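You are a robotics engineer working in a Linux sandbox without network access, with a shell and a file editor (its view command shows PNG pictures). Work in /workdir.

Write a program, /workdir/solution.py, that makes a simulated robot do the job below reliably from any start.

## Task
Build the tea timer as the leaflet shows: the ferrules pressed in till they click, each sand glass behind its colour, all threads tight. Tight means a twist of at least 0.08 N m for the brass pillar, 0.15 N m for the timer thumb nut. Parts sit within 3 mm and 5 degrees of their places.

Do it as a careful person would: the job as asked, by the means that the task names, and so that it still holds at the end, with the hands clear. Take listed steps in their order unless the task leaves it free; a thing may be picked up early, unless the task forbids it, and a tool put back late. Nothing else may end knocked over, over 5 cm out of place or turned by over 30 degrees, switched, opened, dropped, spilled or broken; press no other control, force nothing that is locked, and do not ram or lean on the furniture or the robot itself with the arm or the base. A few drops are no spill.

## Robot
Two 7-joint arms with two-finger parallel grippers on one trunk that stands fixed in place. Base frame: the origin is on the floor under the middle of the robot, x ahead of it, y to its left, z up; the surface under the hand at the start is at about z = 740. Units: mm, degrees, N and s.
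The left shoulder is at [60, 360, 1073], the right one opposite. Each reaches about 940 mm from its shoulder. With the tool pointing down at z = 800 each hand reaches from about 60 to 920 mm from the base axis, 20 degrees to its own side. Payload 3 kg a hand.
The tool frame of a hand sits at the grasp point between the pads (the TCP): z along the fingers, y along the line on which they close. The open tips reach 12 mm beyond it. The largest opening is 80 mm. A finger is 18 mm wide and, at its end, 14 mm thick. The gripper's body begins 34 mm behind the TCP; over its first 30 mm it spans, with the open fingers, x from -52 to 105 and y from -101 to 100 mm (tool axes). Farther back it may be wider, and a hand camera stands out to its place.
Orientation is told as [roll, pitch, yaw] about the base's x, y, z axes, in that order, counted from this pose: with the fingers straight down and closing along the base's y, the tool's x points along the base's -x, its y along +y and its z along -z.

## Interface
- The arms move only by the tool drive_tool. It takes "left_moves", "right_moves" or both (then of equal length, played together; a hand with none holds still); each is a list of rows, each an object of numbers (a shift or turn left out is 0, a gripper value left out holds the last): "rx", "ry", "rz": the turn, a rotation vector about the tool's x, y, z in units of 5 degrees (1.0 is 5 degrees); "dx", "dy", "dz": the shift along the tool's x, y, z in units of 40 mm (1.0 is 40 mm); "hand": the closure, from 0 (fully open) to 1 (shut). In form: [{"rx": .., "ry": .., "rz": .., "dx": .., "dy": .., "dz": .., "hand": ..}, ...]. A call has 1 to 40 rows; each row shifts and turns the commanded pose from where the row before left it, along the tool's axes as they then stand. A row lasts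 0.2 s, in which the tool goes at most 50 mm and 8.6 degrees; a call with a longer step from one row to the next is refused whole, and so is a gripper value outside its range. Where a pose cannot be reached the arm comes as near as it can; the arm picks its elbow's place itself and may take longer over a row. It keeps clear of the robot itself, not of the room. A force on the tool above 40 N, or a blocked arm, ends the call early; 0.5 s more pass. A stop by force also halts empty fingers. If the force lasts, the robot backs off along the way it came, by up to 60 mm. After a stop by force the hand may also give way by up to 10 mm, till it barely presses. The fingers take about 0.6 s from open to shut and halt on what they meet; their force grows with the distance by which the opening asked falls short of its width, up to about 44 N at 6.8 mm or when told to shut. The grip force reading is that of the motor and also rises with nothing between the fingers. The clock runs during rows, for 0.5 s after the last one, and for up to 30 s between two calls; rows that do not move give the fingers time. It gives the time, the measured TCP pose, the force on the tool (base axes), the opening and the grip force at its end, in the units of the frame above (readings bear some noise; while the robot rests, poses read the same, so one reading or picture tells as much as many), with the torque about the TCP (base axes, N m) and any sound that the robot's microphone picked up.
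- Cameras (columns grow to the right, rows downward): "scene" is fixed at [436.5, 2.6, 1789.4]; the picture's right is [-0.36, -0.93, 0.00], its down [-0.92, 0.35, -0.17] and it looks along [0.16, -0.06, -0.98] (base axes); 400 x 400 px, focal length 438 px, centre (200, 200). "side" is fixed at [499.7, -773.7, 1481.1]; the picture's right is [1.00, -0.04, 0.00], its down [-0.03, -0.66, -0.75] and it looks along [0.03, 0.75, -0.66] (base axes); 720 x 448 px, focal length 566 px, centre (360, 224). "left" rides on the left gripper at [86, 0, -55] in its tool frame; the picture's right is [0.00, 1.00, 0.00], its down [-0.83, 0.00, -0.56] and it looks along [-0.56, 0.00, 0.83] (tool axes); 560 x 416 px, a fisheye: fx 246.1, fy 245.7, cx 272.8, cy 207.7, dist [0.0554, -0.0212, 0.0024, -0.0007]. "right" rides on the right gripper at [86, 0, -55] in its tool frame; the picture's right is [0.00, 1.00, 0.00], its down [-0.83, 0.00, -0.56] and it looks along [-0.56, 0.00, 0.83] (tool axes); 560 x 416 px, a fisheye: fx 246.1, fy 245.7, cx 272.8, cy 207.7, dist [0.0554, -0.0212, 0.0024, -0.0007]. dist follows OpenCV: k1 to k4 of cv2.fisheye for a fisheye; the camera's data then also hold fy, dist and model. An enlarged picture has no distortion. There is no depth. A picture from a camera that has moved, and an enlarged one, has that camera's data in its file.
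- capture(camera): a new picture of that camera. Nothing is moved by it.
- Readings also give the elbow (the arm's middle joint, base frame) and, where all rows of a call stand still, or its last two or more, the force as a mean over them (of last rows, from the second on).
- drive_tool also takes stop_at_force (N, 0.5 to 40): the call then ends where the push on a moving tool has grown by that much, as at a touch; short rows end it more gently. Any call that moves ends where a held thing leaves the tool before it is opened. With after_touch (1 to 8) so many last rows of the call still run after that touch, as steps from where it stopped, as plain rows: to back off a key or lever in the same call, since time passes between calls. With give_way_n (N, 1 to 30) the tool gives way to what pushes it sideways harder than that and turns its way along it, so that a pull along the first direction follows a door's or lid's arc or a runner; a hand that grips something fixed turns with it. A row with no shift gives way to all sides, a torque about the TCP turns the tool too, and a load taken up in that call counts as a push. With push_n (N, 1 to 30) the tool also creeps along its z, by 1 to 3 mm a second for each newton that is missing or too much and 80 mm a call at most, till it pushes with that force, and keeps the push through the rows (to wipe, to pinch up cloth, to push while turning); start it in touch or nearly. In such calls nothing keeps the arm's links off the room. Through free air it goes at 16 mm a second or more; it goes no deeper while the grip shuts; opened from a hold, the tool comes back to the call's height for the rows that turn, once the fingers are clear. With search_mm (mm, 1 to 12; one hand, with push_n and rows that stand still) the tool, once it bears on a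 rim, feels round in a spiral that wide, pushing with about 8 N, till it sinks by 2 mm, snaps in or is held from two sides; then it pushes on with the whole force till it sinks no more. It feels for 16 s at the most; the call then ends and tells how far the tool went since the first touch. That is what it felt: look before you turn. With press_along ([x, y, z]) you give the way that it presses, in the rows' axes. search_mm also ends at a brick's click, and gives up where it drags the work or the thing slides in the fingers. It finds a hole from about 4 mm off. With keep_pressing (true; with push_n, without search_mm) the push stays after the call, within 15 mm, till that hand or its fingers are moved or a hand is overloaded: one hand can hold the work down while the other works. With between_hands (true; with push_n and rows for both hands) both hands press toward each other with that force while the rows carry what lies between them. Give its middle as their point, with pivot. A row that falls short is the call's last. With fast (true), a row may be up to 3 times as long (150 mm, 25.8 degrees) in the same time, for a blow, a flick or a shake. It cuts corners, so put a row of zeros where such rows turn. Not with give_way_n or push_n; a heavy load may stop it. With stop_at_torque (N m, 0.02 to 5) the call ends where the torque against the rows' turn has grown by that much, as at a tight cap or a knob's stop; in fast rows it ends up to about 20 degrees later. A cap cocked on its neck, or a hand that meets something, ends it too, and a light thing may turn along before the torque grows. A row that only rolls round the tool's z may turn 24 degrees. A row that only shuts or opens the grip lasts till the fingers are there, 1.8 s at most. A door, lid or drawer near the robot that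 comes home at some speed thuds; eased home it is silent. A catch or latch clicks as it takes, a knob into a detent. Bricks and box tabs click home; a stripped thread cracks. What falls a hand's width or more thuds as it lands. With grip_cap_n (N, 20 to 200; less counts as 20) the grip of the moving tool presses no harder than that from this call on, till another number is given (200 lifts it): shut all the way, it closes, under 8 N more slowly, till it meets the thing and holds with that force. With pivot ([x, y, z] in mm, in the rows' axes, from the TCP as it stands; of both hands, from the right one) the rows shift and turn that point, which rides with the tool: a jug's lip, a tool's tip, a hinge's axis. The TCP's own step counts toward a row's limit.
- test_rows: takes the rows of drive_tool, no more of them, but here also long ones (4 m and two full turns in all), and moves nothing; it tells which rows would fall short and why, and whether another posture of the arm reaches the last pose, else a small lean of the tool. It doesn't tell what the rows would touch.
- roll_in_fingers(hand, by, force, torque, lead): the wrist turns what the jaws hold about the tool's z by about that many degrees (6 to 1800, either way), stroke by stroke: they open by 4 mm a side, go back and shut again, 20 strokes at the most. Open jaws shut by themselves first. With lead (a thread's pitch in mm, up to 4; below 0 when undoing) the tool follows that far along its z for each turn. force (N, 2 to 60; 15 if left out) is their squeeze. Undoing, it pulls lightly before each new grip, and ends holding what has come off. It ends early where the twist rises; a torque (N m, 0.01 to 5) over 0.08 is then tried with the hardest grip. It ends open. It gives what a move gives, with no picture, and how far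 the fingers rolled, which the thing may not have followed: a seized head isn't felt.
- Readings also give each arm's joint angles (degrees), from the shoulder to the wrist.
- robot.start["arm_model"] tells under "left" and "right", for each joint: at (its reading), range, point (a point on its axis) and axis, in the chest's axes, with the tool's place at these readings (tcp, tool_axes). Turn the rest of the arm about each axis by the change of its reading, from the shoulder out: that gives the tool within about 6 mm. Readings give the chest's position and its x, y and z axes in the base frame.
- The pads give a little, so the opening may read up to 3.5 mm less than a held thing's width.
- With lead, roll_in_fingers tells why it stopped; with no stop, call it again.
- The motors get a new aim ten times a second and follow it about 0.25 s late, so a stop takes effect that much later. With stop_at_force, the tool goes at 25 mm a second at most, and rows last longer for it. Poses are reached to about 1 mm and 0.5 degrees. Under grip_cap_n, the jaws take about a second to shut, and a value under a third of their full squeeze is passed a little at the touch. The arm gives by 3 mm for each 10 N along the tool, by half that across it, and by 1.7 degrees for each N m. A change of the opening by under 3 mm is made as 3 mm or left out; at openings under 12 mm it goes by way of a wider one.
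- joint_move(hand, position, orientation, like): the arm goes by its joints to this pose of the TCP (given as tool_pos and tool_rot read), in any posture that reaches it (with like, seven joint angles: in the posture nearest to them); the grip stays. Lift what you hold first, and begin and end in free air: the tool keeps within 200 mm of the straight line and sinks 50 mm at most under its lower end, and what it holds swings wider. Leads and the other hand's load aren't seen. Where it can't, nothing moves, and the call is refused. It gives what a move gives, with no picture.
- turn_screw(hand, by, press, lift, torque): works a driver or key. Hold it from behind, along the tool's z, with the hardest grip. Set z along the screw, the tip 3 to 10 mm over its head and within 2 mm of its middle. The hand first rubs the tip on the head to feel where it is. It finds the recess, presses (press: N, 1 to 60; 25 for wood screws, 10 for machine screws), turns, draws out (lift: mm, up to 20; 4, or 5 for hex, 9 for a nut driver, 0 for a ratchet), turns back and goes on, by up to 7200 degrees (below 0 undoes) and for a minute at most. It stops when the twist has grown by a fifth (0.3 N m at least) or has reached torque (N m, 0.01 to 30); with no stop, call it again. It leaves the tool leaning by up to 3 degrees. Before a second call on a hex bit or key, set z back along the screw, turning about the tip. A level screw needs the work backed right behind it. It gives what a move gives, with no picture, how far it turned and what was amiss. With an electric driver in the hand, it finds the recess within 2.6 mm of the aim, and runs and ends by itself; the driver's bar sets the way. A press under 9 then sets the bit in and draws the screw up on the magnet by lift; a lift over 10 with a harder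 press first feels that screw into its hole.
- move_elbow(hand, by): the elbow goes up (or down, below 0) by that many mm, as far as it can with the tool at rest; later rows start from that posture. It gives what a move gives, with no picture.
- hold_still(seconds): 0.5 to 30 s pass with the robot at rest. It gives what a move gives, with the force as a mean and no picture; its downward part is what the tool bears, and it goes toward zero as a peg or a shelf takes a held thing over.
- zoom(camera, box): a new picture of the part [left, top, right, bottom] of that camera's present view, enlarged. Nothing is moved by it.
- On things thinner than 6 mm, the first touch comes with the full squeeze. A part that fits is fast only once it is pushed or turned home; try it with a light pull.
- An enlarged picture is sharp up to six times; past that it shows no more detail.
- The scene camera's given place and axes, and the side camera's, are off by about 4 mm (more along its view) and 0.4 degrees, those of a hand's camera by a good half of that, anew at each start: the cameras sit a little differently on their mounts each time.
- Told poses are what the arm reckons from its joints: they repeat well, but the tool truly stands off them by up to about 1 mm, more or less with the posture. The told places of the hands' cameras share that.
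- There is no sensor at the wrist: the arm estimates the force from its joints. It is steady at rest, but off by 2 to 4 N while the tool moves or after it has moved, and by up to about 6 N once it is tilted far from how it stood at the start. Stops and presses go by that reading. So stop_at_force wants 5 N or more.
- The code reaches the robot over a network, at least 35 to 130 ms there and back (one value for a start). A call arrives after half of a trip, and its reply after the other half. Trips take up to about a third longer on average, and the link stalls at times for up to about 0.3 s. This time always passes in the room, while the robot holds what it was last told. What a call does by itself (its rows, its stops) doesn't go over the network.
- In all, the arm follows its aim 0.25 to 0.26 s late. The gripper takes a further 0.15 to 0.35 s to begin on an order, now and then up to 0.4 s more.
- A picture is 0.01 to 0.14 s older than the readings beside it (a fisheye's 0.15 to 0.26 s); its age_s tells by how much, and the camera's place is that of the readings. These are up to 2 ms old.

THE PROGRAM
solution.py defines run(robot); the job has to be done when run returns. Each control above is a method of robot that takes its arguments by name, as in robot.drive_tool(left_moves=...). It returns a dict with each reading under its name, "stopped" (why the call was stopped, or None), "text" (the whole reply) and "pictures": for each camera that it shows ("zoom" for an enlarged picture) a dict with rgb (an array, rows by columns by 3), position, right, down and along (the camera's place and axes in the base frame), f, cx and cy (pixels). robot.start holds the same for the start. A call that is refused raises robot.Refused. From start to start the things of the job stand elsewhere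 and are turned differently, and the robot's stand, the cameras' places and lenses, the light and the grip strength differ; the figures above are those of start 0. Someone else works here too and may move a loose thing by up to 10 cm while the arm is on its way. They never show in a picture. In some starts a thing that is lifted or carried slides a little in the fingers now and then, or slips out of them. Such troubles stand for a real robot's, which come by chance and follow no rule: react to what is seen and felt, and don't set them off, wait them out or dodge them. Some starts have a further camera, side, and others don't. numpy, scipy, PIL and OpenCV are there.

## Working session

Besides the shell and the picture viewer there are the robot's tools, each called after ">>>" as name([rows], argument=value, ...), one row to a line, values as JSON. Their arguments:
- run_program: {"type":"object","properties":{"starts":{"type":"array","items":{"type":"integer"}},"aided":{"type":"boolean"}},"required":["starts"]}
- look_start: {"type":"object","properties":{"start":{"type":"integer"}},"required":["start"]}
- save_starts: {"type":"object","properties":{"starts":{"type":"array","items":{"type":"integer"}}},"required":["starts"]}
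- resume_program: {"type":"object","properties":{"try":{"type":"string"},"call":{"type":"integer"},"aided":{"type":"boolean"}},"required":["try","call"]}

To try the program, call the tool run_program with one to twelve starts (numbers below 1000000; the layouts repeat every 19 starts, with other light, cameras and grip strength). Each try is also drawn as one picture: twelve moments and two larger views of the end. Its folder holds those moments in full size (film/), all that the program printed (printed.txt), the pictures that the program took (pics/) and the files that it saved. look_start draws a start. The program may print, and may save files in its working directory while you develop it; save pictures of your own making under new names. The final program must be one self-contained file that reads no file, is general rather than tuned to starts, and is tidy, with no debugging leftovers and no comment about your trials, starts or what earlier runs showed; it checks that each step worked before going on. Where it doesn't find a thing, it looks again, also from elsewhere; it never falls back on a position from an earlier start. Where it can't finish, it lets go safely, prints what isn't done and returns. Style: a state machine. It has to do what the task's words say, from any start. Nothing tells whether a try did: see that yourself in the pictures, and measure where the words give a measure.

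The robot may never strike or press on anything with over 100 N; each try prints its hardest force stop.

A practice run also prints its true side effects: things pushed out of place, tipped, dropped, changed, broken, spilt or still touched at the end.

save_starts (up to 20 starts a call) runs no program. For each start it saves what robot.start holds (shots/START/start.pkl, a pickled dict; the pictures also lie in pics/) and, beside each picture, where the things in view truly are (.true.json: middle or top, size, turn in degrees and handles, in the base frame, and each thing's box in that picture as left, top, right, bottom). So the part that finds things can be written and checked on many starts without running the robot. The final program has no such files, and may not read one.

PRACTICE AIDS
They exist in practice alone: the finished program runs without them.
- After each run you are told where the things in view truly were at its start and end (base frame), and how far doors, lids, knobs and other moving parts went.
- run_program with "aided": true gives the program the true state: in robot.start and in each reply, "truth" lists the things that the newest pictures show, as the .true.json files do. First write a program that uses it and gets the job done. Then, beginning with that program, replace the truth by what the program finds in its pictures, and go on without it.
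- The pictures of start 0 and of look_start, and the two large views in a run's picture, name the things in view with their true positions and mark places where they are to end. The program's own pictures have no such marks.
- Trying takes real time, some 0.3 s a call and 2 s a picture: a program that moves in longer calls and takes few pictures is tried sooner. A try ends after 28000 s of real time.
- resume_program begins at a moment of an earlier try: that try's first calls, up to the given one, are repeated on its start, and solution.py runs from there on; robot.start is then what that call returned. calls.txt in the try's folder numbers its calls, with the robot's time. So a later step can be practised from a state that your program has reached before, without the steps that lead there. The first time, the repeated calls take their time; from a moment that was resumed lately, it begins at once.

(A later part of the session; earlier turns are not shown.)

```bash
cd /workdir && cp solution.py /workdir/src/final_candidate_1.txt && md5sum solution.py && cat src/f_job.py
```

```text
5f70c108378e70461cb5b3af69110d88  solution.py


# ---------------------------------------------------------------- the job

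class State(enum.Enum):
    SURVEY = enum.auto()
    CALIBRATE = enum.auto()
    MOVE_BASE = enum.auto()
    CHOOSE = enum.auto()
    EXAMINE = enum.auto()
    RESCUE = enum.auto()
    FIND = enum.auto()
    GRASP = enum.auto()
    TURN_OVER = enum.auto()
    SET_ASIDE = enum.auto()
    ALIGN = enum.auto()
    INSERT = enum.auto()
    INSPECT = enum.auto()
    SCREW = enum.auto()
    PRESS = enum.auto()
    RECOVER = enum.auto()
    FINISH = enum.auto()
    END = enum.auto()


SURVEY_SPOTS = ((430, 260), (680, 300), (600, 40))
MEETING = np.array([580.0, 0.0, 1025.0])  # where one hand passes the bar to the other
MOST_TROUBLES = 10  # in one step of the leaflet
MOST_STATES = 120   # in one step of the leaflet
# Where a part is tried beside its slot's middle, along the tool's x and y. The camera is least sure of x.
BESIDE = sorted(grid(np.arange(-3, 4.0), 0.9 * np.arange(-2, 3)), key=lambda p: math.hypot(p[0], 1.5 * p[1]))[1:21]


class Builder:
    """The state machine: each state is a method that returns the next state."""

    def __init__(self, robot):
        self.robot = robot
        self.arms = [Arm(robot, side) for side in ("right", "left")]
        self.steps = leaflet_steps()
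        self.base, self.loose, self.shunned = None, [], []
        self.arm = self.plan = self.hold = self.stray = None
        self.surveys = self.base_moves = self.troubles = self.states = self.misses = self.clicks = 0
        self.fastened = self.in_slot = self.flipped = False

    def run(self):
        state = State.SURVEY
        while state is not State.END:
            self.states += 1
            try:
                following = getattr(self, state.name.lower())()
            except (Trouble, self.robot.Refused) as trouble:
                print(f"{state.name.lower()}: {trouble}")
                self.troubles += 1
                following = State.RECOVER
            given_up = self.troubles > MOST_TROUBLES or self.states > MOST_STATES
            state = State.END if state is State.FINISH else State.FINISH if given_up else following

    # What is known

    @property
    def step(self):
        return next((step for step in self.steps if not step.done), None)

    def fitted(self, base=None):
        return [step.on(base or self.base) for step in self.steps if step.done]

    def others(self, thing=None):
        return [t for t in self.loose if t is not thing] + [self.base] + self.fitted()

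    def held(self):
        arm = self.arm
        return Thing(self.plan.thing.name, arm.place + arm.axes @ self.hold.foot, arm.axes @ self.hold.axes)

    def carry_height(self, angles):
        """The TCP's height at which the hand and its load pass over everything while turning to these angles."""
        path = tool_axes(np.linspace(self.arm.angles, angles, 5))
        depth = hand_depth(path, self.arm.gap).max()
        if self.hold is not None:
            depth = max(depth, -(path[:, 2] @ self.hold.foot).min())
        return CARRY_HEIGHT + depth

    # Shared moves

    def use(self, arm):
        """Gives the table to one arm."""
        if self.arm not in (None, arm):
            self.arm.park()
        self.arm = arm

    def go_above(self, place, angles, opening=None):
        self.arm.travel(at_height(place, max(place[2], self.carry_height(angles))), angles, opening)

    def look_at_plan(self):
        """Brings the open hand to where its camera sees the planned grasp."""
        plan = self.plan
        self.use(plan.arm)
        self.go_above(plan.place + LOOK_RISE * UP, plan.angles, plan.opening)
        self.arm.lower(plan.place + LOOK_RISE * UP)

    def look_all_round(self, thing):
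        """Close views of a thing from four sides."""
        tour = [(max(CLEAR_HEIGHT, thing.middle[2] + 150), wrist) for wrist in (95, 5, -85, -175)]
        return self.arm.look_round(thing.points(), thing.kind.range + 6, tour, stand_off=64)

    def close_in(self):
        """Brings the open hand down round the thing of the plan."""
        self.arm.lower(self.plan.place + 32 * UP, self.plan.angles)
        self.arm.lower(self.plan.place)

    def lift(self):
        self.loose = [thing for thing in self.loose if thing is not self.plan.thing]
        self.arm.rise(self.arm.place[2] + 26, step=4)
        self.arm.rise(self.carry_height(self.arm.angles), step=20)

    def bring(self, part, yaw):
        """Brings the held part down to stand as `part` does; the second move makes up for the first one's error."""
        arm = self.arm
        place, angles = self.hold.pose(part, yaw)
        arm.lower(place + 5.5 * UP, angles)
        arm.lower(arm.place + part.place - self.held().place, arm.angles)

    def check_grip(self):
        if abs(self.arm.gap - self.plan.thing.kind.width) > 2.2:
            raise Trouble(f"the {self.plan.thing.name} is not in the fingers")

    def let_go(self, play=FINGER_PLAY):
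        self.arm.fingers(self.arm.gap + play)
        self.hold = None

    def set_down(self):
        """Stands the held part on the open table."""
        arm, self.in_slot = self.arm, False
        arm.rise(self.carry_height(arm.angles), step=15)
        for plan in plan_rests(self.arms, arm, self.hold, self.plan.thing.name, self.others()):
            above = at_height(plan.place, self.carry_height(plan.angles))
            if arm.reaches((above, plan.angles), (plan.place, plan.angles)):
                self.go_above(plan.place, plan.angles)
                arm.lower(plan.place + 42 * UP)
                arm.land(plan.place[2] - 1)
                self.let_go(24)
                self.loose.append(plan.thing)
                arm.setbacks.append((plan.place, plan.angles[2]))
                arm.rise(arm.place[2] + 30, step=6)
                return
        raise Trouble("there is no room to set the part down")

    def free_hand(self):
        """Sets down or lets go of what the working hand has, and raises it."""
        arm = self.arm
        if arm is not None:
            arm.drive([{}] * 3)
            if self.hold is not None and arm.holds:
                self.set_down()
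            elif arm.shut:
                self.let_go()
            self.hold = None
            arm.rise(CLEAR_HEIGHT, step=12)

    def measure_base(self, extra=()):
        """Looks at the base from where the hand is; returns the view, which also holds `extra`."""
        view = self.arm.look(np.vstack([self.base.to_room(DOT_PLACES), *extra]), 18)
        base = base_seen(view, self.base)
        if base is None:
            raise Trouble("the base is not where it was")
        self.base = base
        return view

    def sight_base(self):
        """Measures the base from above the slot with the hand still empty, for a part that will hide the dots."""
        slot = plan_slot(self.plan.arm, self.plan.hold, self.step, self.base, self.others())
        if slot.cost < math.inf:
            self.use(slot.arm)
            self.go_above(slot.place, slot.angles, slot.opening)
            self.measure_base()

    def measure_hold(self):
        """Looks at how the part sits in the fingers."""
        arm = self.arm
        view = arm.look(self.held().points(), 10)
        part = held_seen(view, self.held())
        if part is None:
            raise Trouble(f"the {self.plan.thing.name} is not seen in the hand")
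        self.hold = Hold((part.place - arm.place) @ arm.axes, arm.axes.T @ part.axes)

    # States

    def survey(self):
        """Looks over the table from above, each time from other places."""
        shift = 45 * about_z(self.surveys * 137.0)[:, 0] * bool(self.surveys)
        self.surveys += 1
        for arm in self.arms:
            arm.park()
        views = [View(self.robot.capture(camera="scene")["pictures"]["scene"])]
        for arm in self.arms:
            for x, y in SURVEY_SPOTS:
                arm.go(shift + [x, y * arm.sign, 1010], [0, 0, shift[0] / 2], opening=80)
                views.append(arm.look())
            arm.park()
        self.arm = None
        placed = [step for step in self.steps if step.done or self.in_slot and step is self.step]
        wanted = {name: kind.count - sum(step.name == name for step in placed) for name, kind in KINDS.items()}
        things = find_things(views, wanted, [self.base] + self.loose if self.base else [],
                             lambda base: [step.on(base) for step in placed], self.shunned)
        if not any(thing.name == "base" for thing in things):
            raise Trouble("the base is not seen")
        self.base = next(thing for thing in things if thing.name == "base")
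        self.loose = [thing for thing in things if thing is not self.base]
        return State.CALIBRATE

    def calibrate(self):
        """Finds how the camera sits on each hand that can reach the base, from looks at the dots all round."""
        for arm in sorted(self.arms, key=lambda arm: -apart(arm.shoulder, self.base.place)):
            if not arm.calibrated and apart(arm.shoulder, self.base.place) < BASE_REACH + 5:
                dots, near = self.base.to_room(DOT_PLACES), cloud(self.others())
                near = near[np.linalg.norm((near - dots[1])[:, :2], axis=1) < 170]
                low = np.clip(near[:, 2].max() + 25, 850, CLEAR_HEIGHT)
                self.use(arm)
                views = arm.look_round(dots, 24, [(960, 5), (low, 95), (low, 5), (low, -85), (low, -175), (960, -175)])
                mount, base, error = calibrate(views, self.base)
                if error > 0.5:
                    raise Trouble("the base's dots were not seen clearly")
                arm.mount, arm.calibrated, self.base = mount, True, base
        if self.in_slot:
            return State.INSPECT
        if self.steps[0].done or self.base_moves >= 5 or can_build(self.arms, self.steps, self.base, self.loose):
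            return State.CHOOSE
        return State.MOVE_BASE

    def move_base(self):
        """Lifts the base by its outer sockets to where the arms have room and reach."""
        self.base_moves += 1
        move = plan_base_move(self.arms, self.steps, self.base, self.loose)
        if move is None:
            return State.CHOOSE
        arm, yaw, goal, lift = move
        side, middle = yaw - self.base.yaw, np.array([0, SLOT_LINE, 28.0])
        self.use(arm)
        self.go_above(self.base.to_room(middle), [0, 0, yaw], SOCKET_GRIP)
        arm.lower(self.base.to_room(middle) + 50 * UP)
        self.measure_base()
        grip = self.base.to_room(middle)
        arm.lower(grip + 16 * UP, [0, 0, yaw + wrap(self.base.yaw + side - yaw)])
        arm.lower(grip + 10 * UP)
        arm.feel_down(grip[2] - 4)
        if arm.place[2] > grip[2] + 1:
            raise Trouble("the fingertips missed the sockets")
        arm.go(arm.place + 0.5 * UP)
        arm.fingers(0)
        height = arm.place[2]
        try:
            if abs(arm.gap - 52.3) > 2.5:
                raise Trouble("the base is not in the fingers")
            arm.rise(height + lift + 4, step=4)
            angles = arm.angles + [0, 0, wrap(goal.yaw - self.base.yaw)]
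            arm.move(at_height(goal.to_room(middle), arm.aim[2]), angles, step=5, stop_at_force=12)
        finally:
            arm.move(at_height(arm.place, height - 3), [0, 0, arm.angles[2]], step=1.5, stop_at_force=10)
            arm.fingers(SOCKET_GRIP)
        arm.rise(height + 40, step=10)
        return State.SURVEY

    def choose(self):
        """Sees to stray parts first; then plans the next step of the leaflet."""
        if self.step is None:
            return State.FINISH
        self.stray = next((thing for thing in self.loose if thing.unsure or thing.fallen), None)
        if self.stray:
            return State.EXAMINE if self.stray.unsure else State.RESCUE
        self.plan = (plan_early_pick(self.arms, self.steps, self.base, self.loose)
                     or plan_transfer(self.arms, self.step, self.base, self.loose, self.fitted()))
        if self.plan is None:  # it may have been taken for another part, so the unchecked ones are sought anew too
            self.loose = [t for t in self.loose if not t.kind.grip or t.examined and t.name != self.step.name]
            raise Trouble(f"no {self.step.name} is seen within reach")
        self.misses, self.fastened, self.clicks = 0, False, sum(arm.clicks for arm in self.arms)
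        return State.FIND

    def examine(self):
        """Looks at a stray part from all round, to learn how it lies."""
        guess = self.stray
        self.use(min(self.arms, key=lambda arm: apart(arm.shoulder, guess.place)
                     - 80 * arm.calibrated + 200 * overexposed(arm.white)))
        self.loose.remove(guess)
        thing = examine_views(self.look_all_round(guess), guess, self.others())
        if thing is None:
            self.shunned.append(guess.middle)
            raise Trouble(f"no {guess.name} lies where one was thought to be")
        self.loose.append(thing)
        return State.CHOOSE

    def rescue(self):
        """Takes a fallen part with a tilted hand, and sets it down with the hand tilted the other way."""
        thing, others = self.stray, self.others(self.stray)
        firm = [t for t in others if t not in self.loose or t.kind.slender or not t.kind.grip]  # the rest may be nudged
        for plan in (plan_rescues(self.arms, thing, others) or plan_rescues(self.arms, thing, firm))[:30]:
            self.use(plan.arm)
            self.arm.rise(CLEAR_HEIGHT)
            above = at_height(plan.place, max(plan.place[2] + 32, self.carry_height(plan.angles)))
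            if self.arm.reaches((above, plan.angles), (plan.place, plan.angles)):
                break
        else:
            self.loose.remove(thing)
            raise Trouble(f"the fallen {thing.name} cannot be reached")
        self.plan, thing.unsure = plan, True
        self.arm.travel(above, plan.angles, plan.opening)
        self.close_in()
        self.arm.fingers(0, thing.kind.squeeze)
        if not self.arm.holds:
            raise Trouble(f"the fallen {thing.name} is not in the fingers")
        self.hold = plan.hold
        upright = (self.arm.axes @ plan.hold.axes)[:, 2] @ thing.axes[:, 2] > 0.99
        self.lift()
        if upright and thing.kind.slender:
            self.measure_hold()
        self.set_down()
        return State.CHOOSE

    def find(self):
        """Goes above the part and measures where it stands."""
        guess = self.plan.thing
        if guess.name == self.step.name == "bar":
            self.sight_base()
        self.look_at_plan()
        view = self.arm.look(guess.points(), 22)
        thing = standing_seen(view, guess)
        if thing is None:
            guess.unsure = True
            return State.CHOOSE
        moved, self.flipped = apart(thing.place, guess.place), hollows_up(view, thing)
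        self.plan.follow(thing)
        return State.CHOOSE if moved > 9 else State.GRASP

    def grasp(self):
        """Takes the part and lifts it clear."""
        arm, plan = self.arm, self.plan
        self.close_in()
        foot = (plan.thing.place - arm.place) @ arm.axes * [1, 0, 1]
        arm.fingers(0, plan.thing.kind.squeeze)
        self.check_grip()
        self.hold = Hold(foot, plan.hold.axes)
        self.lift()
        self.check_grip()
        if self.flipped:
            return State.TURN_OVER
        return State.ALIGN if plan.thing.name == self.step.name else State.SET_ASIDE

    def turn_over(self):
        """Passes the bar to the other hand, which takes it from the opposite face."""
        free = next(arm for arm in self.arms if arm is not self.arm)
        self.arm.travel(*self.hold.pose(Thing("bar", MEETING, turn([-90 * self.arm.sign, 0, 0])), 0))
        self.check_grip()
        bar = self.held().turned_over()
        along = self.arm.place[0] - bar.place[0]
        hold = Hold.planned(bar.kind, shift=along - math.copysign(45, along))
        place, angles = hold.pose(bar, 0)
        try:
            free.go(place + 70 * bar.axes[:, 2], angles, opening=60)
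            free.lower(place)
            free.fingers(0)
            if abs(free.gap - bar.kind.width) < 2.2:
                self.arm, self.hold, free = free, hold, self.arm
        finally:
            free.fingers(60)
            free.go(free.place - 70 * free.axes[:, 2], free.angles, step=12)
            free.park()
        return State.SET_ASIDE

    def set_aside(self):
        """Puts a part where either arm can take it anew."""
        self.check_grip()
        self.set_down()
        return State.CHOOSE

    def align(self):
        """Carries the part above its slot, and measures both."""
        arm, step = self.arm, self.step
        slot = plan_slot(arm, self.hold, step, self.base, self.others())
        if slot.cost == math.inf:
            return State.SET_ASIDE
        above, self.plan.angles = step.on(self.base, CARRY_HEIGHT), slot.angles
        if step.name == "bar":
            across = self.base.axes[:, 1]
            above.place += math.copysign(70, (arm.shoulder - above.place) @ across) * across
        self.go_above(*self.hold.pose(above, slot.angles[2]))
        self.check_grip()
        if step.name != "bar":
            self.measure_base()
        elif not glasses_seen(arm.look(cloud(self.fitted())), self.base):
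            raise Trouble("the base is not where it was")
        self.measure_hold()
        self.in_slot = True
        if step.name == "bar":
            self.go_above(*self.hold.pose(step.on(self.base, CARRY_HEIGHT), slot.angles[2]))
        arm.lower(*self.hold.pose(step.on(self.base, step.entry + HOVER), slot.angles[2]))
        if step.name != "bar":  # from so low, the dots are sharper but may be hidden
            self.base = base_seen(arm.look(self.base.to_room(DOT_PLACES), 18), self.base) or self.base
        return State.INSERT

    def insert(self):
        """Lets the part down into its slot; tries again beside it where it stops on the rim."""
        arm, step, yaw = self.arm, self.step, self.plan.angles[2]
        full = step.entry - step.landed
        for beside in [(0, 0)] + BESIDE[self.misses:self.misses + 4]:
            part = step.on(self.base, step.entry + 3.5)
            part.place += about_z(yaw)[:, :2] @ beside
            self.bring(part, yaw)
            bottom = arm.place[2] - self.held().place[2] + step.landed
            arm.land(bottom)
            self.check_grip()
            if arm.place[2] - bottom < max(full - 3.5, full / 2):
                self.let_go()
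                return State.INSPECT
            arm.rise(bottom + full + HOVER, step=4)
        self.misses += 4
        if self.misses >= len(BESIDE):
            raise Trouble(f"the {step.name} does not go into its slot")
        return State.ALIGN

    def inspect(self):
        """Looks at the part in its slot, and decides what it still needs."""
        step = self.step
        plan = plan_visit(sorted(self.arms, key=lambda arm: arm is not self.arm), step, self.base, self.others())
        if plan is None:
            raise Trouble(f"the {step.name}'s slot is out of reach")
        self.plan = plan
        self.look_at_plan()
        views = [self.measure_base([step.on(self.base).points()])]
        part = sunk_seen(views, step, self.base)
        highest = step.home + 2.8 if step.torque and self.fastened else step.landed + 2.5
        if part is None or part.place[2] > highest:
            part = sunk_seen(views + self.look_all_round(step.on(self.base)), step, self.base)
            self.look_at_plan()
        if part is None:
            self.in_slot = False
            raise Trouble(f"the {step.name} is not in its slot")
        if part.place[2] > step.landed + 2.5 or hollows_up(views[0], part):
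            self.in_slot, part.unsure = False, True
            self.loose.append(part)
            return State.CHOOSE
        plan.follow(step.on(self.base, part.place[2]))
        if step.torque and (not self.fastened or part.place[2] > highest):
            return State.SCREW
        if step.home < step.landed and not self.fastened:
            return State.PRESS
        step.done, self.in_slot, self.troubles, self.states = True, False, 0, 0
        for arm in self.arms:
            arm.setbacks.clear()
        print(f"{step.name} fitted")
        return State.CHOOSE

    def screw(self):
        """Turns a pillar or a nut down till it is tight; one that got tight too high is first turned back."""
        arm, step, kind = self.arm, self.step, self.plan.thing.kind
        self.close_in()
        arm.fingers(0)
        self.check_grip()
        if self.fastened:
            self.troubles += 1
            for _ in range(3):
                arm.roll(-1, step.torque + 0.3, kind.width)
        self.fastened = False
        due = 360 * (arm.place[2] - kind.grip - step.home + 1)  # a turn for each mm, and one to find the thread
        for turned in range(STROKE, round(due) + 1800, STROKE):
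            stiff = arm.roll(1, step.torque + 0.09, kind.width)
            if (stiff or turned > due) and arm.withstands(step.torque):
                self.fastened = True
                return State.INSPECT
        raise Trouble(f"the {step.name} does not get tight")

    def press(self):
        """Presses a ferrule with the shut fingertips, harder each time, till it clicks."""
        arm, step = self.arm, self.step
        top = step.on(self.base, step.landed + KINDS[step.name].height + 12).place
        arm.fingers(0)
        arm.lower(top + 32 * UP)
        arm.lower(top + 4 * UP)
        for force, pace in ((25, 1.5), (38, 2.0), (40, 5.0)):
            if not self.fastened:
                arm.feel_down(top[2] - 22, force, pace)
                arm.go(top + 4 * UP, step=5)
            self.fastened = sum(arm.clicks for arm in self.arms) > self.clicks
        if not self.fastened:
            raise Trouble("the ferrule did not click")
        return State.INSPECT

    def recover(self):
        """Notes where it went wrong and frees the hand, so that the table can be looked over anew."""
        if self.arm is not None:
            self.arm.setbacks.append((self.arm.aim, self.arm.aim_angles[2]))
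        self.free_hand()
        return State.SURVEY

    def finish(self):
        """Tells what is left undone, and takes the hands away."""
        undone = [step.name for step in self.steps if not step.done]
        print("not done: " + ", ".join(undone) if undone else "the tea timer is built")
        try:
            self.free_hand()
        except (Trouble, self.robot.Refused):
            self.arm.feel_down(TABLE + TIP_ROOM, step=4)
            self.let_go()
        for arm in self.arms:
            arm.park()
        return State.END


def run(robot):
    Builder(robot).run()
```

>>> run_program(starts=[154,155,156,157,158,159,160,161,162,163,164,165])

```text
start 154: the program ran to its end; ended at 1329 s after 533 calls; force stops 0; side effects: none; picture: runs/044_start154/film.png
truly, at the start (base frame, mm): timer base middle [732.0, -83.0, 756.0], turned 149.0 degrees; green sand glass middle [762.0, 198.0, 791.0], turned -115.0 degrees; yellow sand glass middle [739.0, 148.0, 791.0], turned -115.0 degrees; red sand glass middle [786.0, 248.0, 791.0], turned -115.0 degrees; walnut bar middle [484.0, -185.0, 747.0], turned -21.0 degrees; brass pillar middle [767.0, -298.0, 804.0], turned -109.0 degrees; timer thumb nut middle [493.0, -62.0, 748.0], turned -18.0 degrees; brass pillar middle [741.0, -373.0, 804.0], turned -109.0 degrees; timer thumb nut middle [605.0, -384.0, 748.0], turned -118.0 degrees; brass ferrule middle [535.0, -2.0, 749.0], turned -126.0 degrees; brass ferrule middle [506.0, 151.0, 749.0], turned 89.0 degrees; brass ferrule middle [636.0, 86.0, 749.0], turned -70.0 degrees; glass holder middle [762.0, 198.0, 752.0], turned -115.0 degrees; pillar board middle [754.0, -335.0, 750.0], turned -109.0 degrees
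truly, at the end (base frame, mm): timer base middle [733.0, -84.0, 756.0], turned 149.0 degrees; green sand glass middle [761.0, -108.0, 804.0], turned -66.0 degrees; yellow sand glass middle [730.0, -90.0, 804.0], turned -141.0 degrees; red sand glass middle [699.0, -70.0, 804.0], turned -127.0 degrees; walnut bar middle [731.0, -89.0, 852.0], turned -31.0 degrees; brass pillar middle [796.0, -130.0, 816.0], turned -95.0 degrees; timer thumb nut middle [796.0, -130.0, 867.0], turned -135.0 degrees; brass pillar middle [663.0, -49.0, 816.0], turned -81.0 degrees; timer thumb nut middle [663.0, -49.0, 867.0], turned 164.0 degrees; brass ferrule middle [698.0, -70.0, 764.0], turned 133.0 degrees; brass ferrule middle [761.0, -109.0, 764.0], turned -168.0 degrees; brass ferrule middle [730.0, -89.0, 764.0], turned 169.0 degrees
pillar fitted
pillar fitted
ferrule fitted
ferrule fitted
ferrule fitted
green glass fitted
yellow glass fitted
red glass fitted
bar fitted
nut fitted
nut fitted
the tea timer is built

start 155: the program ran to its end; ended at 1321 s after 572 calls; force stops 1, the hardest at 40 N; side effects: none; picture: runs/044_start155/film.png
truly, at the start (base frame, mm): timer base middle [575.0, -41.0, 756.0], turned -12.0 degrees; green sand glass middle [686.0, 163.0, 791.0], turned -77.0 degrees; yellow sand glass middle [698.0, 110.0, 791.0], turned -77.0 degrees; red sand glass middle [673.0, 217.0, 791.0], turned -77.0 degrees; walnut bar middle [388.0, -198.0, 747.0], turned -2.0 degrees; brass pillar middle [650.0, -167.0, 804.0], turned -83.0 degrees; timer thumb nut middle [754.0, -161.0, 748.0], turned 9.0 degrees; brass pillar middle [661.0, -246.0, 804.0], turned -83.0 degrees; timer thumb nut middle [641.0, -328.0, 748.0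], turned -27.0 degrees; brass ferrule middle [598.0, 50.0, 749.0], turned -93.0 degrees; brass ferrule middle [544.0, 163.0, 749.0], turned -8.0 degrees; brass ferrule middle [581.0, 309.0, 749.0], turned -63.0 degrees; glass holder middle [686.0, 163.0, 752.0], turned -77.0 degrees; pillar board middle [655.0, -207.0, 750.0], turned -83.0 degrees
truly, at the end (base frame, mm): timer base middle [575.0, -41.0, 756.0], turned -12.0 degrees; green sand glass middle [541.0, -27.0, 804.0], turned -35.0 degrees; yellow sand glass middle [577.0, -35.0, 804.0], turned -38.0 degrees; red sand glass middle [613.0, -43.0, 804.0], turned 121.0 degrees; walnut bar middle [576.0, -35.0, 852.0], turned -12.0 degrees; brass pillar middle [500.0, -19.0, 816.0], turned -70.0 degrees; timer thumb nut middle [500.0, -19.0, 867.0], turned 41.0 degrees; brass pillar middle [653.0, -52.0, 816.0], turned -64.0 degrees; timer thumb nut middle [653.0, -52.0, 867.0], turned -58.0 degrees; brass ferrule middle [577.0, -35.0, 764.0], turned -135.0 degrees; brass ferrule middle [541.0, -27.0, 764.0], turned -40.0 degrees; brass ferrule middle [613.0, -43.0, 764.0], turned 115.0 degrees; caddy middle [450.0, -880.0, 775.0], turned 0.0 degrees
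pillar fitted
pillar fitted
grasp: the part slipped out of the right hand
ferrule fitted
ferrule fitted
ferrule fitted
green glass fitted
yellow glass fitted
red glass fitted
bar fitted
nut fitted
nut fitted
the tea timer is built

start 156: the program ran to its end; ended at 1384 s after 579 calls; force stops 2, the hardest at 42 N; side effects: none; picture: runs/044_start156/film.png
truly, at the start (base frame, mm): timer base middle [663.0, -157.0, 756.0], turned -73.0 degrees; green sand glass middle [716.0, 118.0, 791.0], turned -74.0 degrees; yellow sand glass middle [732.0, 65.0, 791.0], turned -74.0 degrees; red sand glass middle [701.0, 171.0, 791.0], turned -74.0 degrees; walnut bar middle [368.0, -299.0, 747.0], turned 75.0 degrees; brass pillar middle [650.0, -355.0, 804.0], turned -54.0 degrees; timer thumb nut middle [409.0, -11.0, 748.0], turned -93.0 degrees; brass pillar middle [698.0, -420.0, 804.0], turned -54.0 degrees; timer thumb nut middle [547.0, -285.0, 748.0], turned 169.0 degrees; brass ferrule middle [466.0, 0.0, 749.0], turned -61.0 degrees; brass ferrule middle [583.0, 24.0, 749.0], turned 6.0 degrees; brass ferrule middle [604.0, 104.0, 749.0], turned -68.0 degrees; glass holder middle [716.0, 118.0, 752.0], turned -74.0 degrees; pillar board middle [674.0, -387.0, 750.0], turned -54.0 degrees; leaflet middle [896.0, -93.0, 873.0], turned -88.0 degrees
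truly, at the end (base frame, mm): timer base middle [664.0, -160.0, 756.0], turned -73.0 degrees; green sand glass middle [659.0, -123.0, 804.0], turned -92.0 degrees; yellow sand glass middle [670.0, -158.0, 804.0], turned -26.0 degrees; red sand glass middle [680.0, -193.0, 804.0], turned -62.0 degrees; walnut bar middle [669.0, -158.0, 852.0], turned 107.0 degrees; brass pillar middle [693.0, -233.0, 816.0], turned -42.0 degrees; timer thumb nut middle [647.0, -84.0, 867.0], turned -122.0 degrees; brass pillar middle [647.0, -84.0, 816.0], turned -1.0 degrees; timer thumb nut middle [693.0, -233.0, 867.0], turned 119.0 degrees; brass ferrule middle [681.0, -194.0, 764.0], turned -24.0 degrees; brass ferrule middle [659.0, -123.0, 764.0], turned -108.0 degrees; brass ferrule middle [670.0, -158.0, 764.0], turned -40.0 degrees; pillar board middle [673.0, -386.0, 750.0], turned -54.0 degrees
pillar fitted
pillar fitted
ferrule fitted
ferrule fitted
ferrule fitted
green glass fitted
yellow glass fitted
red glass fitted
bar fitted
nut fitted
grasp: the nut is not in the fingers
nut fitted
the tea timer is built

start 157: the program ran to its end; ended at 2176 s after 1046 calls; force stops 1, the hardest at 41 N; side effects: none; picture: runs/044_start157/film.png
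truly, at the start (base frame, mm): timer base middle [729.0, -53.0, 756.0], turned -176.0 degrees; green sand glass middle [835.0, 159.0, 791.0], turned -67.0 degrees; yellow sand glass middle [856.0, 108.0, 791.0], turned -67.0 degrees; red sand glass middle [814.0, 210.0, 791.0], turned -67.0 degrees; walnut bar middle [505.0, -193.0, 747.0], turned 2.0 degrees; brass pillar middle [728.0, -207.0, 804.0], turned -51.0 degrees; timer thumb nut middle [583.0, -67.0, 748.0], turned -97.0 degrees; brass pillar middle [779.0, -269.0, 804.0], turned -51.0 degrees; timer thumb nut middle [543.0, -23.0, 748.0], turned 167.0 degrees; brass ferrule middle [644.0, 40.0, 749.0], turned -113.0 degrees; brass ferrule middle [609.0, 105.0, 749.0], turned -87.0 degrees; brass ferrule middle [551.0, 248.0, 749.0], turned 74.0 degrees; glass holder middle [835.0, 159.0, 752.0], turned -67.0 degrees; pillar board middle [754.0, -238.0, 750.0], turned -51.0 degrees
truly, at the end (base frame, mm): timer base middle [715.0, -78.0, 756.0], turned 152.0 degrees; green sand glass middle [745.0, -101.0, 804.0], turned -85.0 degrees; yellow sand glass middle [713.0, -83.0, 804.0], turned -96.0 degrees; red sand glass middle [679.0, -66.0, 804.0], turned -56.0 degrees; walnut bar middle [713.0, -84.0, 852.0], turned -29.0 degrees; brass pillar middle [644.0, -47.0, 816.0], turned -39.0 degrees; timer thumb nut middle [644.0, -47.0, 867.0], turned 139.0 degrees; brass pillar middle [781.0, -120.0, 816.0], turned -13.0 degrees; timer thumb nut middle [781.0, -120.0, 867.0], turned 145.0 degrees; brass ferrule middle [712.0, -83.0, 764.0], turned 129.0 degrees; brass ferrule middle [745.0, -101.0, 764.0], turned -3.0 degrees; brass ferrule middle [680.0, -66.0, 764.0], turned 54.0 degrees
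pillar fitted
pillar fitted
ferrule fitted
ferrule fitted
ferrule fitted
green glass fitted
yellow glass fitted
align: the part slipped out of the left hand
inspect: the red glass is not in its slot
red glass fitted
bar fitted
nut fitted
insert: the nut does not go into its slot
nut fitted
the tea timer is built

start 158: the program ran to its end; ended at 1285 s after 528 calls; force stops 1, the hardest at 44 N; side effects: none; picture: runs/044_start158/film.png
truly, at the start (base frame, mm): timer base middle [723.0, -75.0, 756.0], turned 76.0 degrees; green sand glass middle [719.0, 157.0, 791.0], turned -98.0 degrees; yellow sand glass middle [711.0, 103.0, 791.0], turned -98.0 degrees; red sand glass middle [726.0, 212.0, 791.0], turned -98.0 degrees; walnut bar middle [526.0, -196.0, 747.0], turned -50.0 degrees; brass pillar middle [764.0, -242.0, 804.0], turned -74.0 degrees; timer thumb nut middle [636.0, -215.0, 748.0], turned 168.0 degrees; brass pillar middle [786.0, -319.0, 804.0], turned -74.0 degrees; timer thumb nut middle [621.0, -405.0, 748.0], turned 90.0 degrees; brass ferrule middle [534.0, -39.0, 749.0], turned -128.0 degrees; brass ferrule middle [603.0, 100.0, 749.0], turned -82.0 degrees; brass ferrule middle [565.0, 174.0, 749.0], turned 155.0 degrees; glass holder middle [719.0, 157.0, 752.0], turned -98.0 degrees; pillar board middle [775.0, -280.0, 750.0], turned -74.0 degrees
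truly, at the end (base frame, mm): timer base middle [721.0, -76.0, 756.0], turned 77.0 degrees; green sand glass middle [707.0, -110.0, 804.0], turned -96.0 degrees; yellow sand glass middle [715.0, -75.0, 804.0], turned -160.0 degrees; red sand glass middle [724.0, -38.0, 804.0], turned -176.0 degrees; walnut bar middle [715.0, -75.0, 852.0], turned 77.0 degrees; brass pillar middle [697.0, -150.0, 816.0], turned -127.0 degrees; timer thumb nut middle [733.0, 2.0, 867.0], turned -155.0 degrees; brass pillar middle [733.0, 2.0, 816.0], turned -52.0 degrees; timer thumb nut middle [697.0, -150.0, 867.0], turned 174.0 degrees; brass ferrule middle [707.0, -110.0, 764.0], turned -81.0 degrees; brass ferrule middle [724.0, -38.0, 764.0], turned 139.0 degrees; brass ferrule middle [715.0, -74.0, 764.0], turned -156.0 degrees
pillar fitted
pillar fitted
ferrule fitted
ferrule fitted
ferrule fitted
green glass fitted
yellow glass fitted
red glass fitted
bar fitted
nut fitted
nut fitted
the tea timer is built

start 159: the program ran to its end; ended at 1222 s after 536 calls; force stops 0; side effects: none; picture: runs/044_start159/film.png
truly, at the start (base frame, mm): timer base middle [630.0, 76.0, 756.0], turned -86.0 degrees; green sand glass middle [661.0, 369.0, 791.0], turned -104.0 degrees; yellow sand glass middle [648.0, 315.0, 791.0], turned -104.0 degrees; red sand glass middle [674.0, 422.0, 791.0], turned -104.0 degrees; walnut bar middle [433.0, -17.0, 747.0], turned -16.0 degrees; brass pillar middle [751.0, 18.0, 804.0], turned -102.0 degrees; timer thumb nut middle [641.0, 246.0, 748.0], turned -75.0 degrees; brass pillar middle [734.0, -61.0, 804.0], turned -102.0 degrees; timer thumb nut middle [489.0, 101.0, 748.0], turned -17.0 degrees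; brass ferrule middle [478.0, 161.0, 749.0], turned -46.0 degrees; brass ferrule middle [521.0, 265.0, 749.0], turned 124.0 degrees; brass ferrule middle [468.0, 358.0, 749.0], turned -89.0 degrees; glass holder middle [661.0, 369.0, 752.0], turned -104.0 degrees; pillar board middle [742.0, -21.0, 750.0], turned -102.0 degrees
truly, at the end (base frame, mm): timer base middle [626.0, 78.0, 756.0], turned -86.0 degrees; green sand glass middle [630.0, 115.0, 804.0], turned -100.0 degrees; yellow sand glass middle [632.0, 78.0, 804.0], turned -154.0 degrees; red sand glass middle [635.0, 42.0, 804.0], turned -165.0 degrees; walnut bar middle [632.0, 79.0, 852.0], turned -86.0 degrees; brass pillar middle [637.0, 0.0, 816.0], turned -108.0 degrees; timer thumb nut middle [637.0, 0.0, 867.0], turned -44.0 degrees; brass pillar middle [627.0, 156.0, 816.0], turned -83.0 degrees; timer thumb nut middle [627.0, 156.0, 867.0], turned -22.0 degrees; brass ferrule middle [634.0, 41.0, 764.0], turned -47.0 degrees; brass ferrule middle [632.0, 78.0, 764.0], turned 98.0 degrees; brass ferrule middle [630.0, 115.0, 764.0], turned -130.0 degrees; caddy middle [450.0, -780.0, 775.0], turned 0.0 degrees; glass holder middle [661.0, 369.0, 752.0], turned -104.0 degrees; honey middle [420.0, -865.0, 768.0], turned -20.0 degrees
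pillar fitted
pillar fitted
ferrule fitted
ferrule fitted
ferrule fitted
green glass fitted
yellow glass fitted
red glass fitted
bar fitted
nut fitted
nut fitted
the tea timer is built

start 160: the program ran to its end; ended at 2168 s after 1078 calls; force stops 2, the hardest at 40 N; side effects: none; picture: runs/044_start160/film.png
truly, at the start (base frame, mm): timer base middle [653.0, 107.0, 756.0], turned 3.0 degrees; green sand glass middle [739.0, 291.0, 791.0], turned -66.0 degrees; yellow sand glass middle [761.0, 240.0, 791.0], turned -66.0 degrees; red sand glass middle [717.0, 341.0, 791.0], turned -66.0 degrees; walnut bar middle [543.0, -144.0, 747.0], turned -72.0 degrees; brass pillar middle [758.0, -179.0, 804.0], turned -75.0 degrees; timer thumb nut middle [823.0, 40.0, 748.0], turned -120.0 degrees; brass pillar middle [779.0, -257.0, 804.0], turned -75.0 degrees; timer thumb nut middle [723.0, -53.0, 748.0], turned 69.0 degrees; brass ferrule middle [482.0, 145.0, 749.0], turned 80.0 degrees; brass ferrule middle [580.0, 256.0, 749.0], turned 2.0 degrees; brass ferrule middle [647.0, 208.0, 749.0], turned -99.0 degrees; glass holder middle [739.0, 291.0, 752.0], turned -66.0 degrees; pillar board middle [768.0, -218.0, 750.0], turned -75.0 degrees
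truly, at the end (base frame, mm): timer base middle [654.0, 107.0, 756.0], turned 2.0 degrees; green sand glass middle [617.0, 112.0, 804.0], turned -10.0 degrees; yellow sand glass middle [654.0, 113.0, 804.0], turned -15.0 degrees; red sand glass middle [691.0, 114.0, 804.0], turned -35.0 degrees; walnut bar middle [653.0, 113.0, 852.0], turned 1.0 degrees; brass pillar middle [576.0, 111.0, 816.0], turned -78.0 degrees; timer thumb nut middle [807.0, 76.0, 748.0], turned 170.0 degrees; brass pillar middle [732.0, 115.0, 816.0], turned -62.0 degrees; timer thumb nut middle [576.0, 111.0, 867.0], turned 89.0 degrees; brass ferrule middle [654.0, 113.0, 764.0], turned 156.0 degrees; brass ferrule middle [617.0, 112.0, 764.0], turned 59.0 degrees; brass ferrule middle [691.0, 114.0, 764.0], turned 165.0 degrees; caddy middle [500.0, -830.0, 775.0], turned 0.0 degrees
align: the part slipped out of the right hand
grasp: the right arm was stopped: stopped in row 6 (right hand): the force on the tool passed its limit at 40 N (the readings are from after the stop); the commanded pose is now the measured one
pillar fitted
pillar fitted
ferrule fitted
ferrule fitted
ferrule fitted
green glass fitted
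yellow glass fitted
red glass fitted
grasp: the bar is not in the fingers
bar fitted
grasp: the part slipped out of the right hand
nut fitted
grasp: the left arm was stopped: stopped in row 2 (left hand): the force on the tool changed by as much as was asked; the commanded pose now lies on the row's line, as far along as the tool got
grasp: the part slipped out of the left hand
rescue: the fallen nut cannot be reached
rescue: the fallen nut cannot be reached
rescue: the fallen nut cannot be reached
rescue: the fallen nut cannot be reached
rescue: the fallen nut cannot be reached
rescue: the fallen nut cannot be reached
rescue: the fallen nut cannot be reached
rescue: the fallen nut cannot be reached
rescue: the fallen nut cannot be reached
not done: nut

start 161: the program ran to its end; ended at 1282 s after 531 calls; force stops 1, the hardest at 42 N; side effects: none; picture: runs/044_start161/film.png
truly, at the start (base frame, mm): timer base middle [440.0, 95.0, 756.0], turned 90.0 degrees; green sand glass middle [713.0, 150.0, 791.0], turned -69.0 degrees; yellow sand glass middle [733.0, 98.0, 791.0], turned -69.0 degrees; red sand glass middle [694.0, 201.0, 791.0], turned -69.0 degrees; walnut bar middle [683.0, -285.0, 747.0], turned 90.0 degrees; brass pillar middle [784.0, -117.0, 804.0], turned -91.0 degrees; timer thumb nut middle [734.0, -42.0, 748.0], turned 11.0 degrees; brass pillar middle [784.0, -197.0, 804.0], turned -91.0 degrees; timer thumb nut middle [623.0, -49.0, 748.0], turned 17.0 degrees; brass ferrule middle [534.0, 20.0, 749.0], turned 18.0 degrees; brass ferrule middle [588.0, 107.0, 749.0], turned -58.0 degrees; brass ferrule middle [675.0, 291.0, 749.0], turned -123.0 degrees; pillar board middle [784.0, -157.0, 750.0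], turned -91.0 degrees; glass holder middle [713.0, 150.0, 752.0], turned -69.0 degrees; leaflet middle [960.0, -105.0, 873.0], turned -82.0 degrees
truly, at the end (base frame, mm): timer base middle [439.0, 95.0, 756.0], turned 90.0 degrees; green sand glass middle [433.0, 58.0, 804.0], turned -110.0 degrees; yellow sand glass middle [433.0, 95.0, 804.0], turned -121.0 degrees; red sand glass middle [433.0, 132.0, 804.0], turned -129.0 degrees; walnut bar middle [432.0, 94.0, 852.0], turned 90.0 degrees; brass pillar middle [433.0, 173.0, 816.0], turned -56.0 degrees; timer thumb nut middle [433.0, 173.0, 867.0], turned 42.0 degrees; brass pillar middle [432.0, 17.0, 816.0], turned -32.0 degrees; timer thumb nut middle [432.0, 17.0, 867.0], turned 69.0 degrees; brass ferrule middle [433.0, 132.0, 764.0], turned -67.0 degrees; brass ferrule middle [433.0, 58.0, 764.0], turned -3.0 degrees; brass ferrule middle [433.0, 95.0, 764.0], turned 157.0 degrees
pillar fitted
pillar fitted
ferrule fitted
ferrule fitted
ferrule fitted
green glass fitted
yellow glass fitted
red glass fitted
bar fitted
nut fitted
nut fitted
the tea timer is built

start 162: the program ran to its end; ended at 1427 s after 654 calls; force stops 2, the hardest at 44 N; side effects: none; picture: runs/044_start162/film.png
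truly, at the start (base frame, mm): timer base middle [687.0, 25.0, 756.0], turned -10.0 degrees; green sand glass middle [776.0, 250.0, 791.0], turned -107.0 degrees; yellow sand glass middle [760.0, 197.0, 791.0], turned -107.0 degrees; red sand glass middle [793.0, 302.0, 791.0], turned -107.0 degrees; walnut bar middle [701.0, -208.0, 747.0], turned 88.0 degrees; brass pillar middle [807.0, -217.0, 804.0], turned -105.0 degrees; timer thumb nut middle [627.0, -308.0, 748.0], turned -117.0 degrees; brass pillar middle [786.0, -294.0, 804.0], turned -105.0 degrees; timer thumb nut middle [598.0, -210.0, 748.0], turned 31.0 degrees; brass ferrule middle [657.0, 141.0, 749.0], turned -118.0 degrees; brass ferrule middle [543.0, 186.0, 749.0], turned -78.0 degrees; brass ferrule middle [667.0, 219.0, 749.0], turned 57.0 degrees; glass holder middle [776.0, 250.0, 752.0], turned -107.0 degrees; pillar board middle [796.0, -255.0, 750.0], turned -105.0 degrees
truly, at the end (base frame, mm): timer base middle [685.0, 25.0, 756.0], turned -10.0 degrees; green sand glass middle [649.0, 37.0, 804.0], turned -28.0 degrees; yellow sand glass middle [685.0, 31.0, 804.0], turned -73.0 degrees; red sand glass middle [722.0, 26.0, 804.0], turned 83.0 degrees; walnut bar middle [685.0, 32.0, 852.0], turned -10.0 degrees; brass pillar middle [762.0, 18.0, 816.0], turned -105.0 degrees; timer thumb nut middle [609.0, 45.0, 867.0], turned -92.0 degrees; brass pillar middle [609.0, 45.0, 816.0], turned -75.0 degrees; timer thumb nut middle [762.0, 18.0, 867.0], turned 100.0 degrees; brass ferrule middle [722.0, 25.0, 764.0], turned 128.0 degrees; brass ferrule middle [649.0, 38.0, 764.0], turned -133.0 degrees; brass ferrule middle [686.0, 31.0, 764.0], turned 112.0 degrees
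pillar fitted
pillar fitted
ferrule fitted
ferrule fitted
ferrule fitted
green glass fitted
yellow glass fitted
red glass fitted
bar fitted
nut fitted
grasp: the nut is not in the fingers
nut fitted
the tea timer is built

start 163: the program ran to its end; ended at 1334 s after 533 calls; force stops 0; side effects: none; picture: runs/044_start163/film.png
truly, at the start (base frame, mm): timer base middle [454.0, -89.0, 756.0], turned 10.0 degrees; green sand glass middle [691.0, 309.0, 791.0], turned -129.0 degrees; yellow sand glass middle [656.0, 266.0, 791.0], turned -129.0 degrees; red sand glass middle [725.0, 352.0, 791.0], turned -129.0 degrees; walnut bar middle [608.0, -146.0, 747.0], turned 97.0 degrees; brass pillar middle [706.0, -172.0, 804.0], turned -86.0 degrees; timer thumb nut middle [729.0, -11.0, 748.0], turned -33.0 degrees; brass pillar middle [712.0, -251.0, 804.0], turned -86.0 degrees; timer thumb nut middle [559.0, -279.0, 748.0], turned -155.0 degrees; brass ferrule middle [529.0, 74.0, 749.0], turned -178.0 degrees; brass ferrule middle [490.0, 204.0, 749.0], turned -91.0 degrees; brass ferrule middle [581.0, 244.0, 749.0], turned -6.0 degrees; pillar board middle [709.0, -212.0, 750.0], turned -86.0 degrees; glass holder middle [691.0, 309.0, 752.0], turned -129.0 degrees; leaflet middle [898.0, -61.0, 873.0], turned -83.0 degrees
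truly, at the end (base frame, mm): timer base middle [454.0, -88.0, 756.0], turned 10.0 degrees; green sand glass middle [417.0, -88.0, 804.0], turned -138.0 degrees; yellow sand glass middle [453.0, -82.0, 804.0], turned 90.0 degrees; red sand glass middle [489.0, -76.0, 804.0], turned 77.0 degrees; walnut bar middle [453.0, -81.0, 852.0], turned 10.0 degrees; brass pillar middle [376.0, -95.0, 816.0], turned -71.0 degrees; timer thumb nut middle [530.0, -68.0, 867.0], turned -23.0 degrees; brass pillar middle [530.0, -68.0, 816.0], turned -66.0 degrees; timer thumb nut middle [376.0, -95.0, 867.0], turned -124.0 degrees; brass ferrule middle [417.0, -88.0, 764.0], turned 152.0 degrees; brass ferrule middle [453.0, -82.0, 764.0], turned -117.0 degrees; brass ferrule middle [490.0, -75.0, 764.0], turned 144.0 degrees; caddy middle [450.0, -830.0, 775.0], turned 0.0 degrees; glass holder middle [691.0, 309.0, 752.0], turned -129.0 degrees
pillar fitted
pillar fitted
ferrule fitted
ferrule fitted
ferrule fitted
green glass fitted
yellow glass fitted
red glass fitted
bar fitted
nut fitted
nut fitted
the tea timer is built

start 164: the program ran to its end; ended at 1366 s after 573 calls; force stops 1, the hardest at 42 N; side effects: none; picture: runs/044_start164/film.png
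truly, at the start (base frame, mm): timer base middle [620.0, 45.0, 756.0], turned 169.0 degrees; green sand glass middle [784.0, 286.0, 791.0], turned -96.0 degrees; yellow sand glass middle [778.0, 231.0, 791.0], turned -96.0 degrees; red sand glass middle [790.0, 341.0, 791.0], turned -96.0 degrees; walnut bar middle [753.0, -302.0, 747.0], turned 4.0 degrees; brass pillar middle [789.0, -84.0, 804.0], turned -55.0 degrees; timer thumb nut middle [688.0, -96.0, 748.0], turned 169.0 degrees; brass pillar middle [835.0, -150.0, 804.0], turned -55.0 degrees; timer thumb nut middle [532.0, -168.0, 748.0], turned -14.0 degrees; brass ferrule middle [676.0, 170.0, 749.0], turned -113.0 degrees; brass ferrule middle [608.0, 168.0, 749.0], turned -141.0 degrees; brass ferrule middle [550.0, 273.0, 749.0], turned -100.0 degrees; pillar board middle [812.0, -117.0, 750.0], turned -55.0 degrees; glass holder middle [784.0, 286.0, 752.0], turned -96.0 degrees
truly, at the end (base frame, mm): timer base middle [619.0, 44.0, 756.0], turned 168.0 degrees; green sand glass middle [654.0, 31.0, 804.0], turned 152.0 degrees; yellow sand glass middle [618.0, 38.0, 804.0], turned -82.0 degrees; red sand glass middle [582.0, 46.0, 804.0], turned -94.0 degrees; walnut bar middle [619.0, 38.0, 852.0], turned -12.0 degrees; brass pillar middle [695.0, 23.0, 816.0], turned -81.0 degrees; timer thumb nut middle [542.0, 54.0, 867.0], turned 73.0 degrees; brass pillar middle [542.0, 54.0, 816.0], turned -11.0 degrees; timer thumb nut middle [695.0, 23.0, 867.0], turned 13.0 degrees; brass ferrule middle [618.0, 38.0, 764.0], turned -134.0 degrees; brass ferrule middle [582.0, 46.0, 764.0], turned -116.0 degrees; brass ferrule middle [654.0, 31.0, 764.0], turned 123.0 degrees; caddy middle [550.0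, -830.0, 775.0], turned 0.0 degrees
pillar fitted
pillar fitted
ferrule fitted
ferrule fitted
ferrule fitted
green glass fitted
yellow glass fitted
red glass fitted
grasp: the right arm was stopped: stopped in row 3 (right hand): the force on the tool changed by as much as was asked; the commanded pose now lies on the row's line, as far along as the tool got
bar fitted
nut fitted
nut fitted
the tea timer is built

start 165: the program ran to its end; ended at 1629 s after 755 calls; force stops 0; side effects: none; picture: runs/044_start165/film.png
truly, at the start (base frame, mm): timer base middle [689.0, 50.0, 756.0], turned 75.0 degrees; green sand glass middle [651.0, 321.0, 791.0], turned -81.0 degrees; yellow sand glass middle [659.0, 267.0, 791.0], turned -81.0 degrees; red sand glass middle [642.0, 375.0, 791.0], turned -81.0 degrees; walnut bar middle [501.0, -267.0, 747.0], turned -101.0 degrees; brass pillar middle [656.0, -114.0, 804.0], turned -98.0 degrees; timer thumb nut middle [503.0, -62.0, 748.0], turned 113.0 degrees; brass pillar middle [645.0, -194.0, 804.0], turned -98.0 degrees; timer thumb nut middle [540.0, 43.0, 748.0], turned 58.0 degrees; brass ferrule middle [488.0, 217.0, 749.0], turned -61.0 degrees; brass ferrule middle [437.0, 226.0, 749.0], turned -79.0 degrees; brass ferrule middle [680.0, 198.0, 749.0], turned -89.0 degrees; pillar board middle [650.0, -154.0, 750.0], turned -98.0 degrees; glass holder middle [651.0, 321.0, 752.0], turned -81.0 degrees; leaflet middle [934.0, 51.0, 873.0], turned -88.0 degrees
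truly, at the end (base frame, mm): timer base middle [688.0, 51.0, 756.0], turned 74.0 degrees; green sand glass middle [672.0, 17.0, 804.0], turned -127.0 degrees; yellow sand glass middle [682.0, 53.0, 804.0], turned -158.0 degrees; red sand glass middle [692.0, 89.0, 804.0], turned -171.0 degrees; walnut bar middle [682.0, 52.0, 852.0], turned -106.0 degrees; brass pillar middle [661.0, -22.0, 816.0], turned -58.0 degrees; timer thumb nut middle [661.0, -22.0, 867.0], turned 142.0 degrees; brass pillar middle [703.0, 128.0, 816.0], turned -84.0 degrees; timer thumb nut middle [703.0, 128.0, 867.0], turned -28.0 degrees; brass ferrule middle [672.0, 17.0, 764.0], turned -41.0 degrees; brass ferrule middle [682.0, 53.0, 764.0], turned -50.0 degrees; brass ferrule middle [692.0, 88.0, 764.0], turned 28.0 degrees; caddy middle [450.0, -830.0, 775.0], turned 0.0 degrees; glass holder middle [651.0, 321.0, 752.0], turned -81.0 degrees
pillar fitted
pillar fitted
grasp: the part slipped out of the right hand
ferrule fitted
ferrule fitted
set_aside: the part slipped out of the left hand
ferrule fitted
green glass fitted
yellow glass fitted
red glass fitted
bar fitted
nut fitted
nut fitted
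the tea timer is built
```

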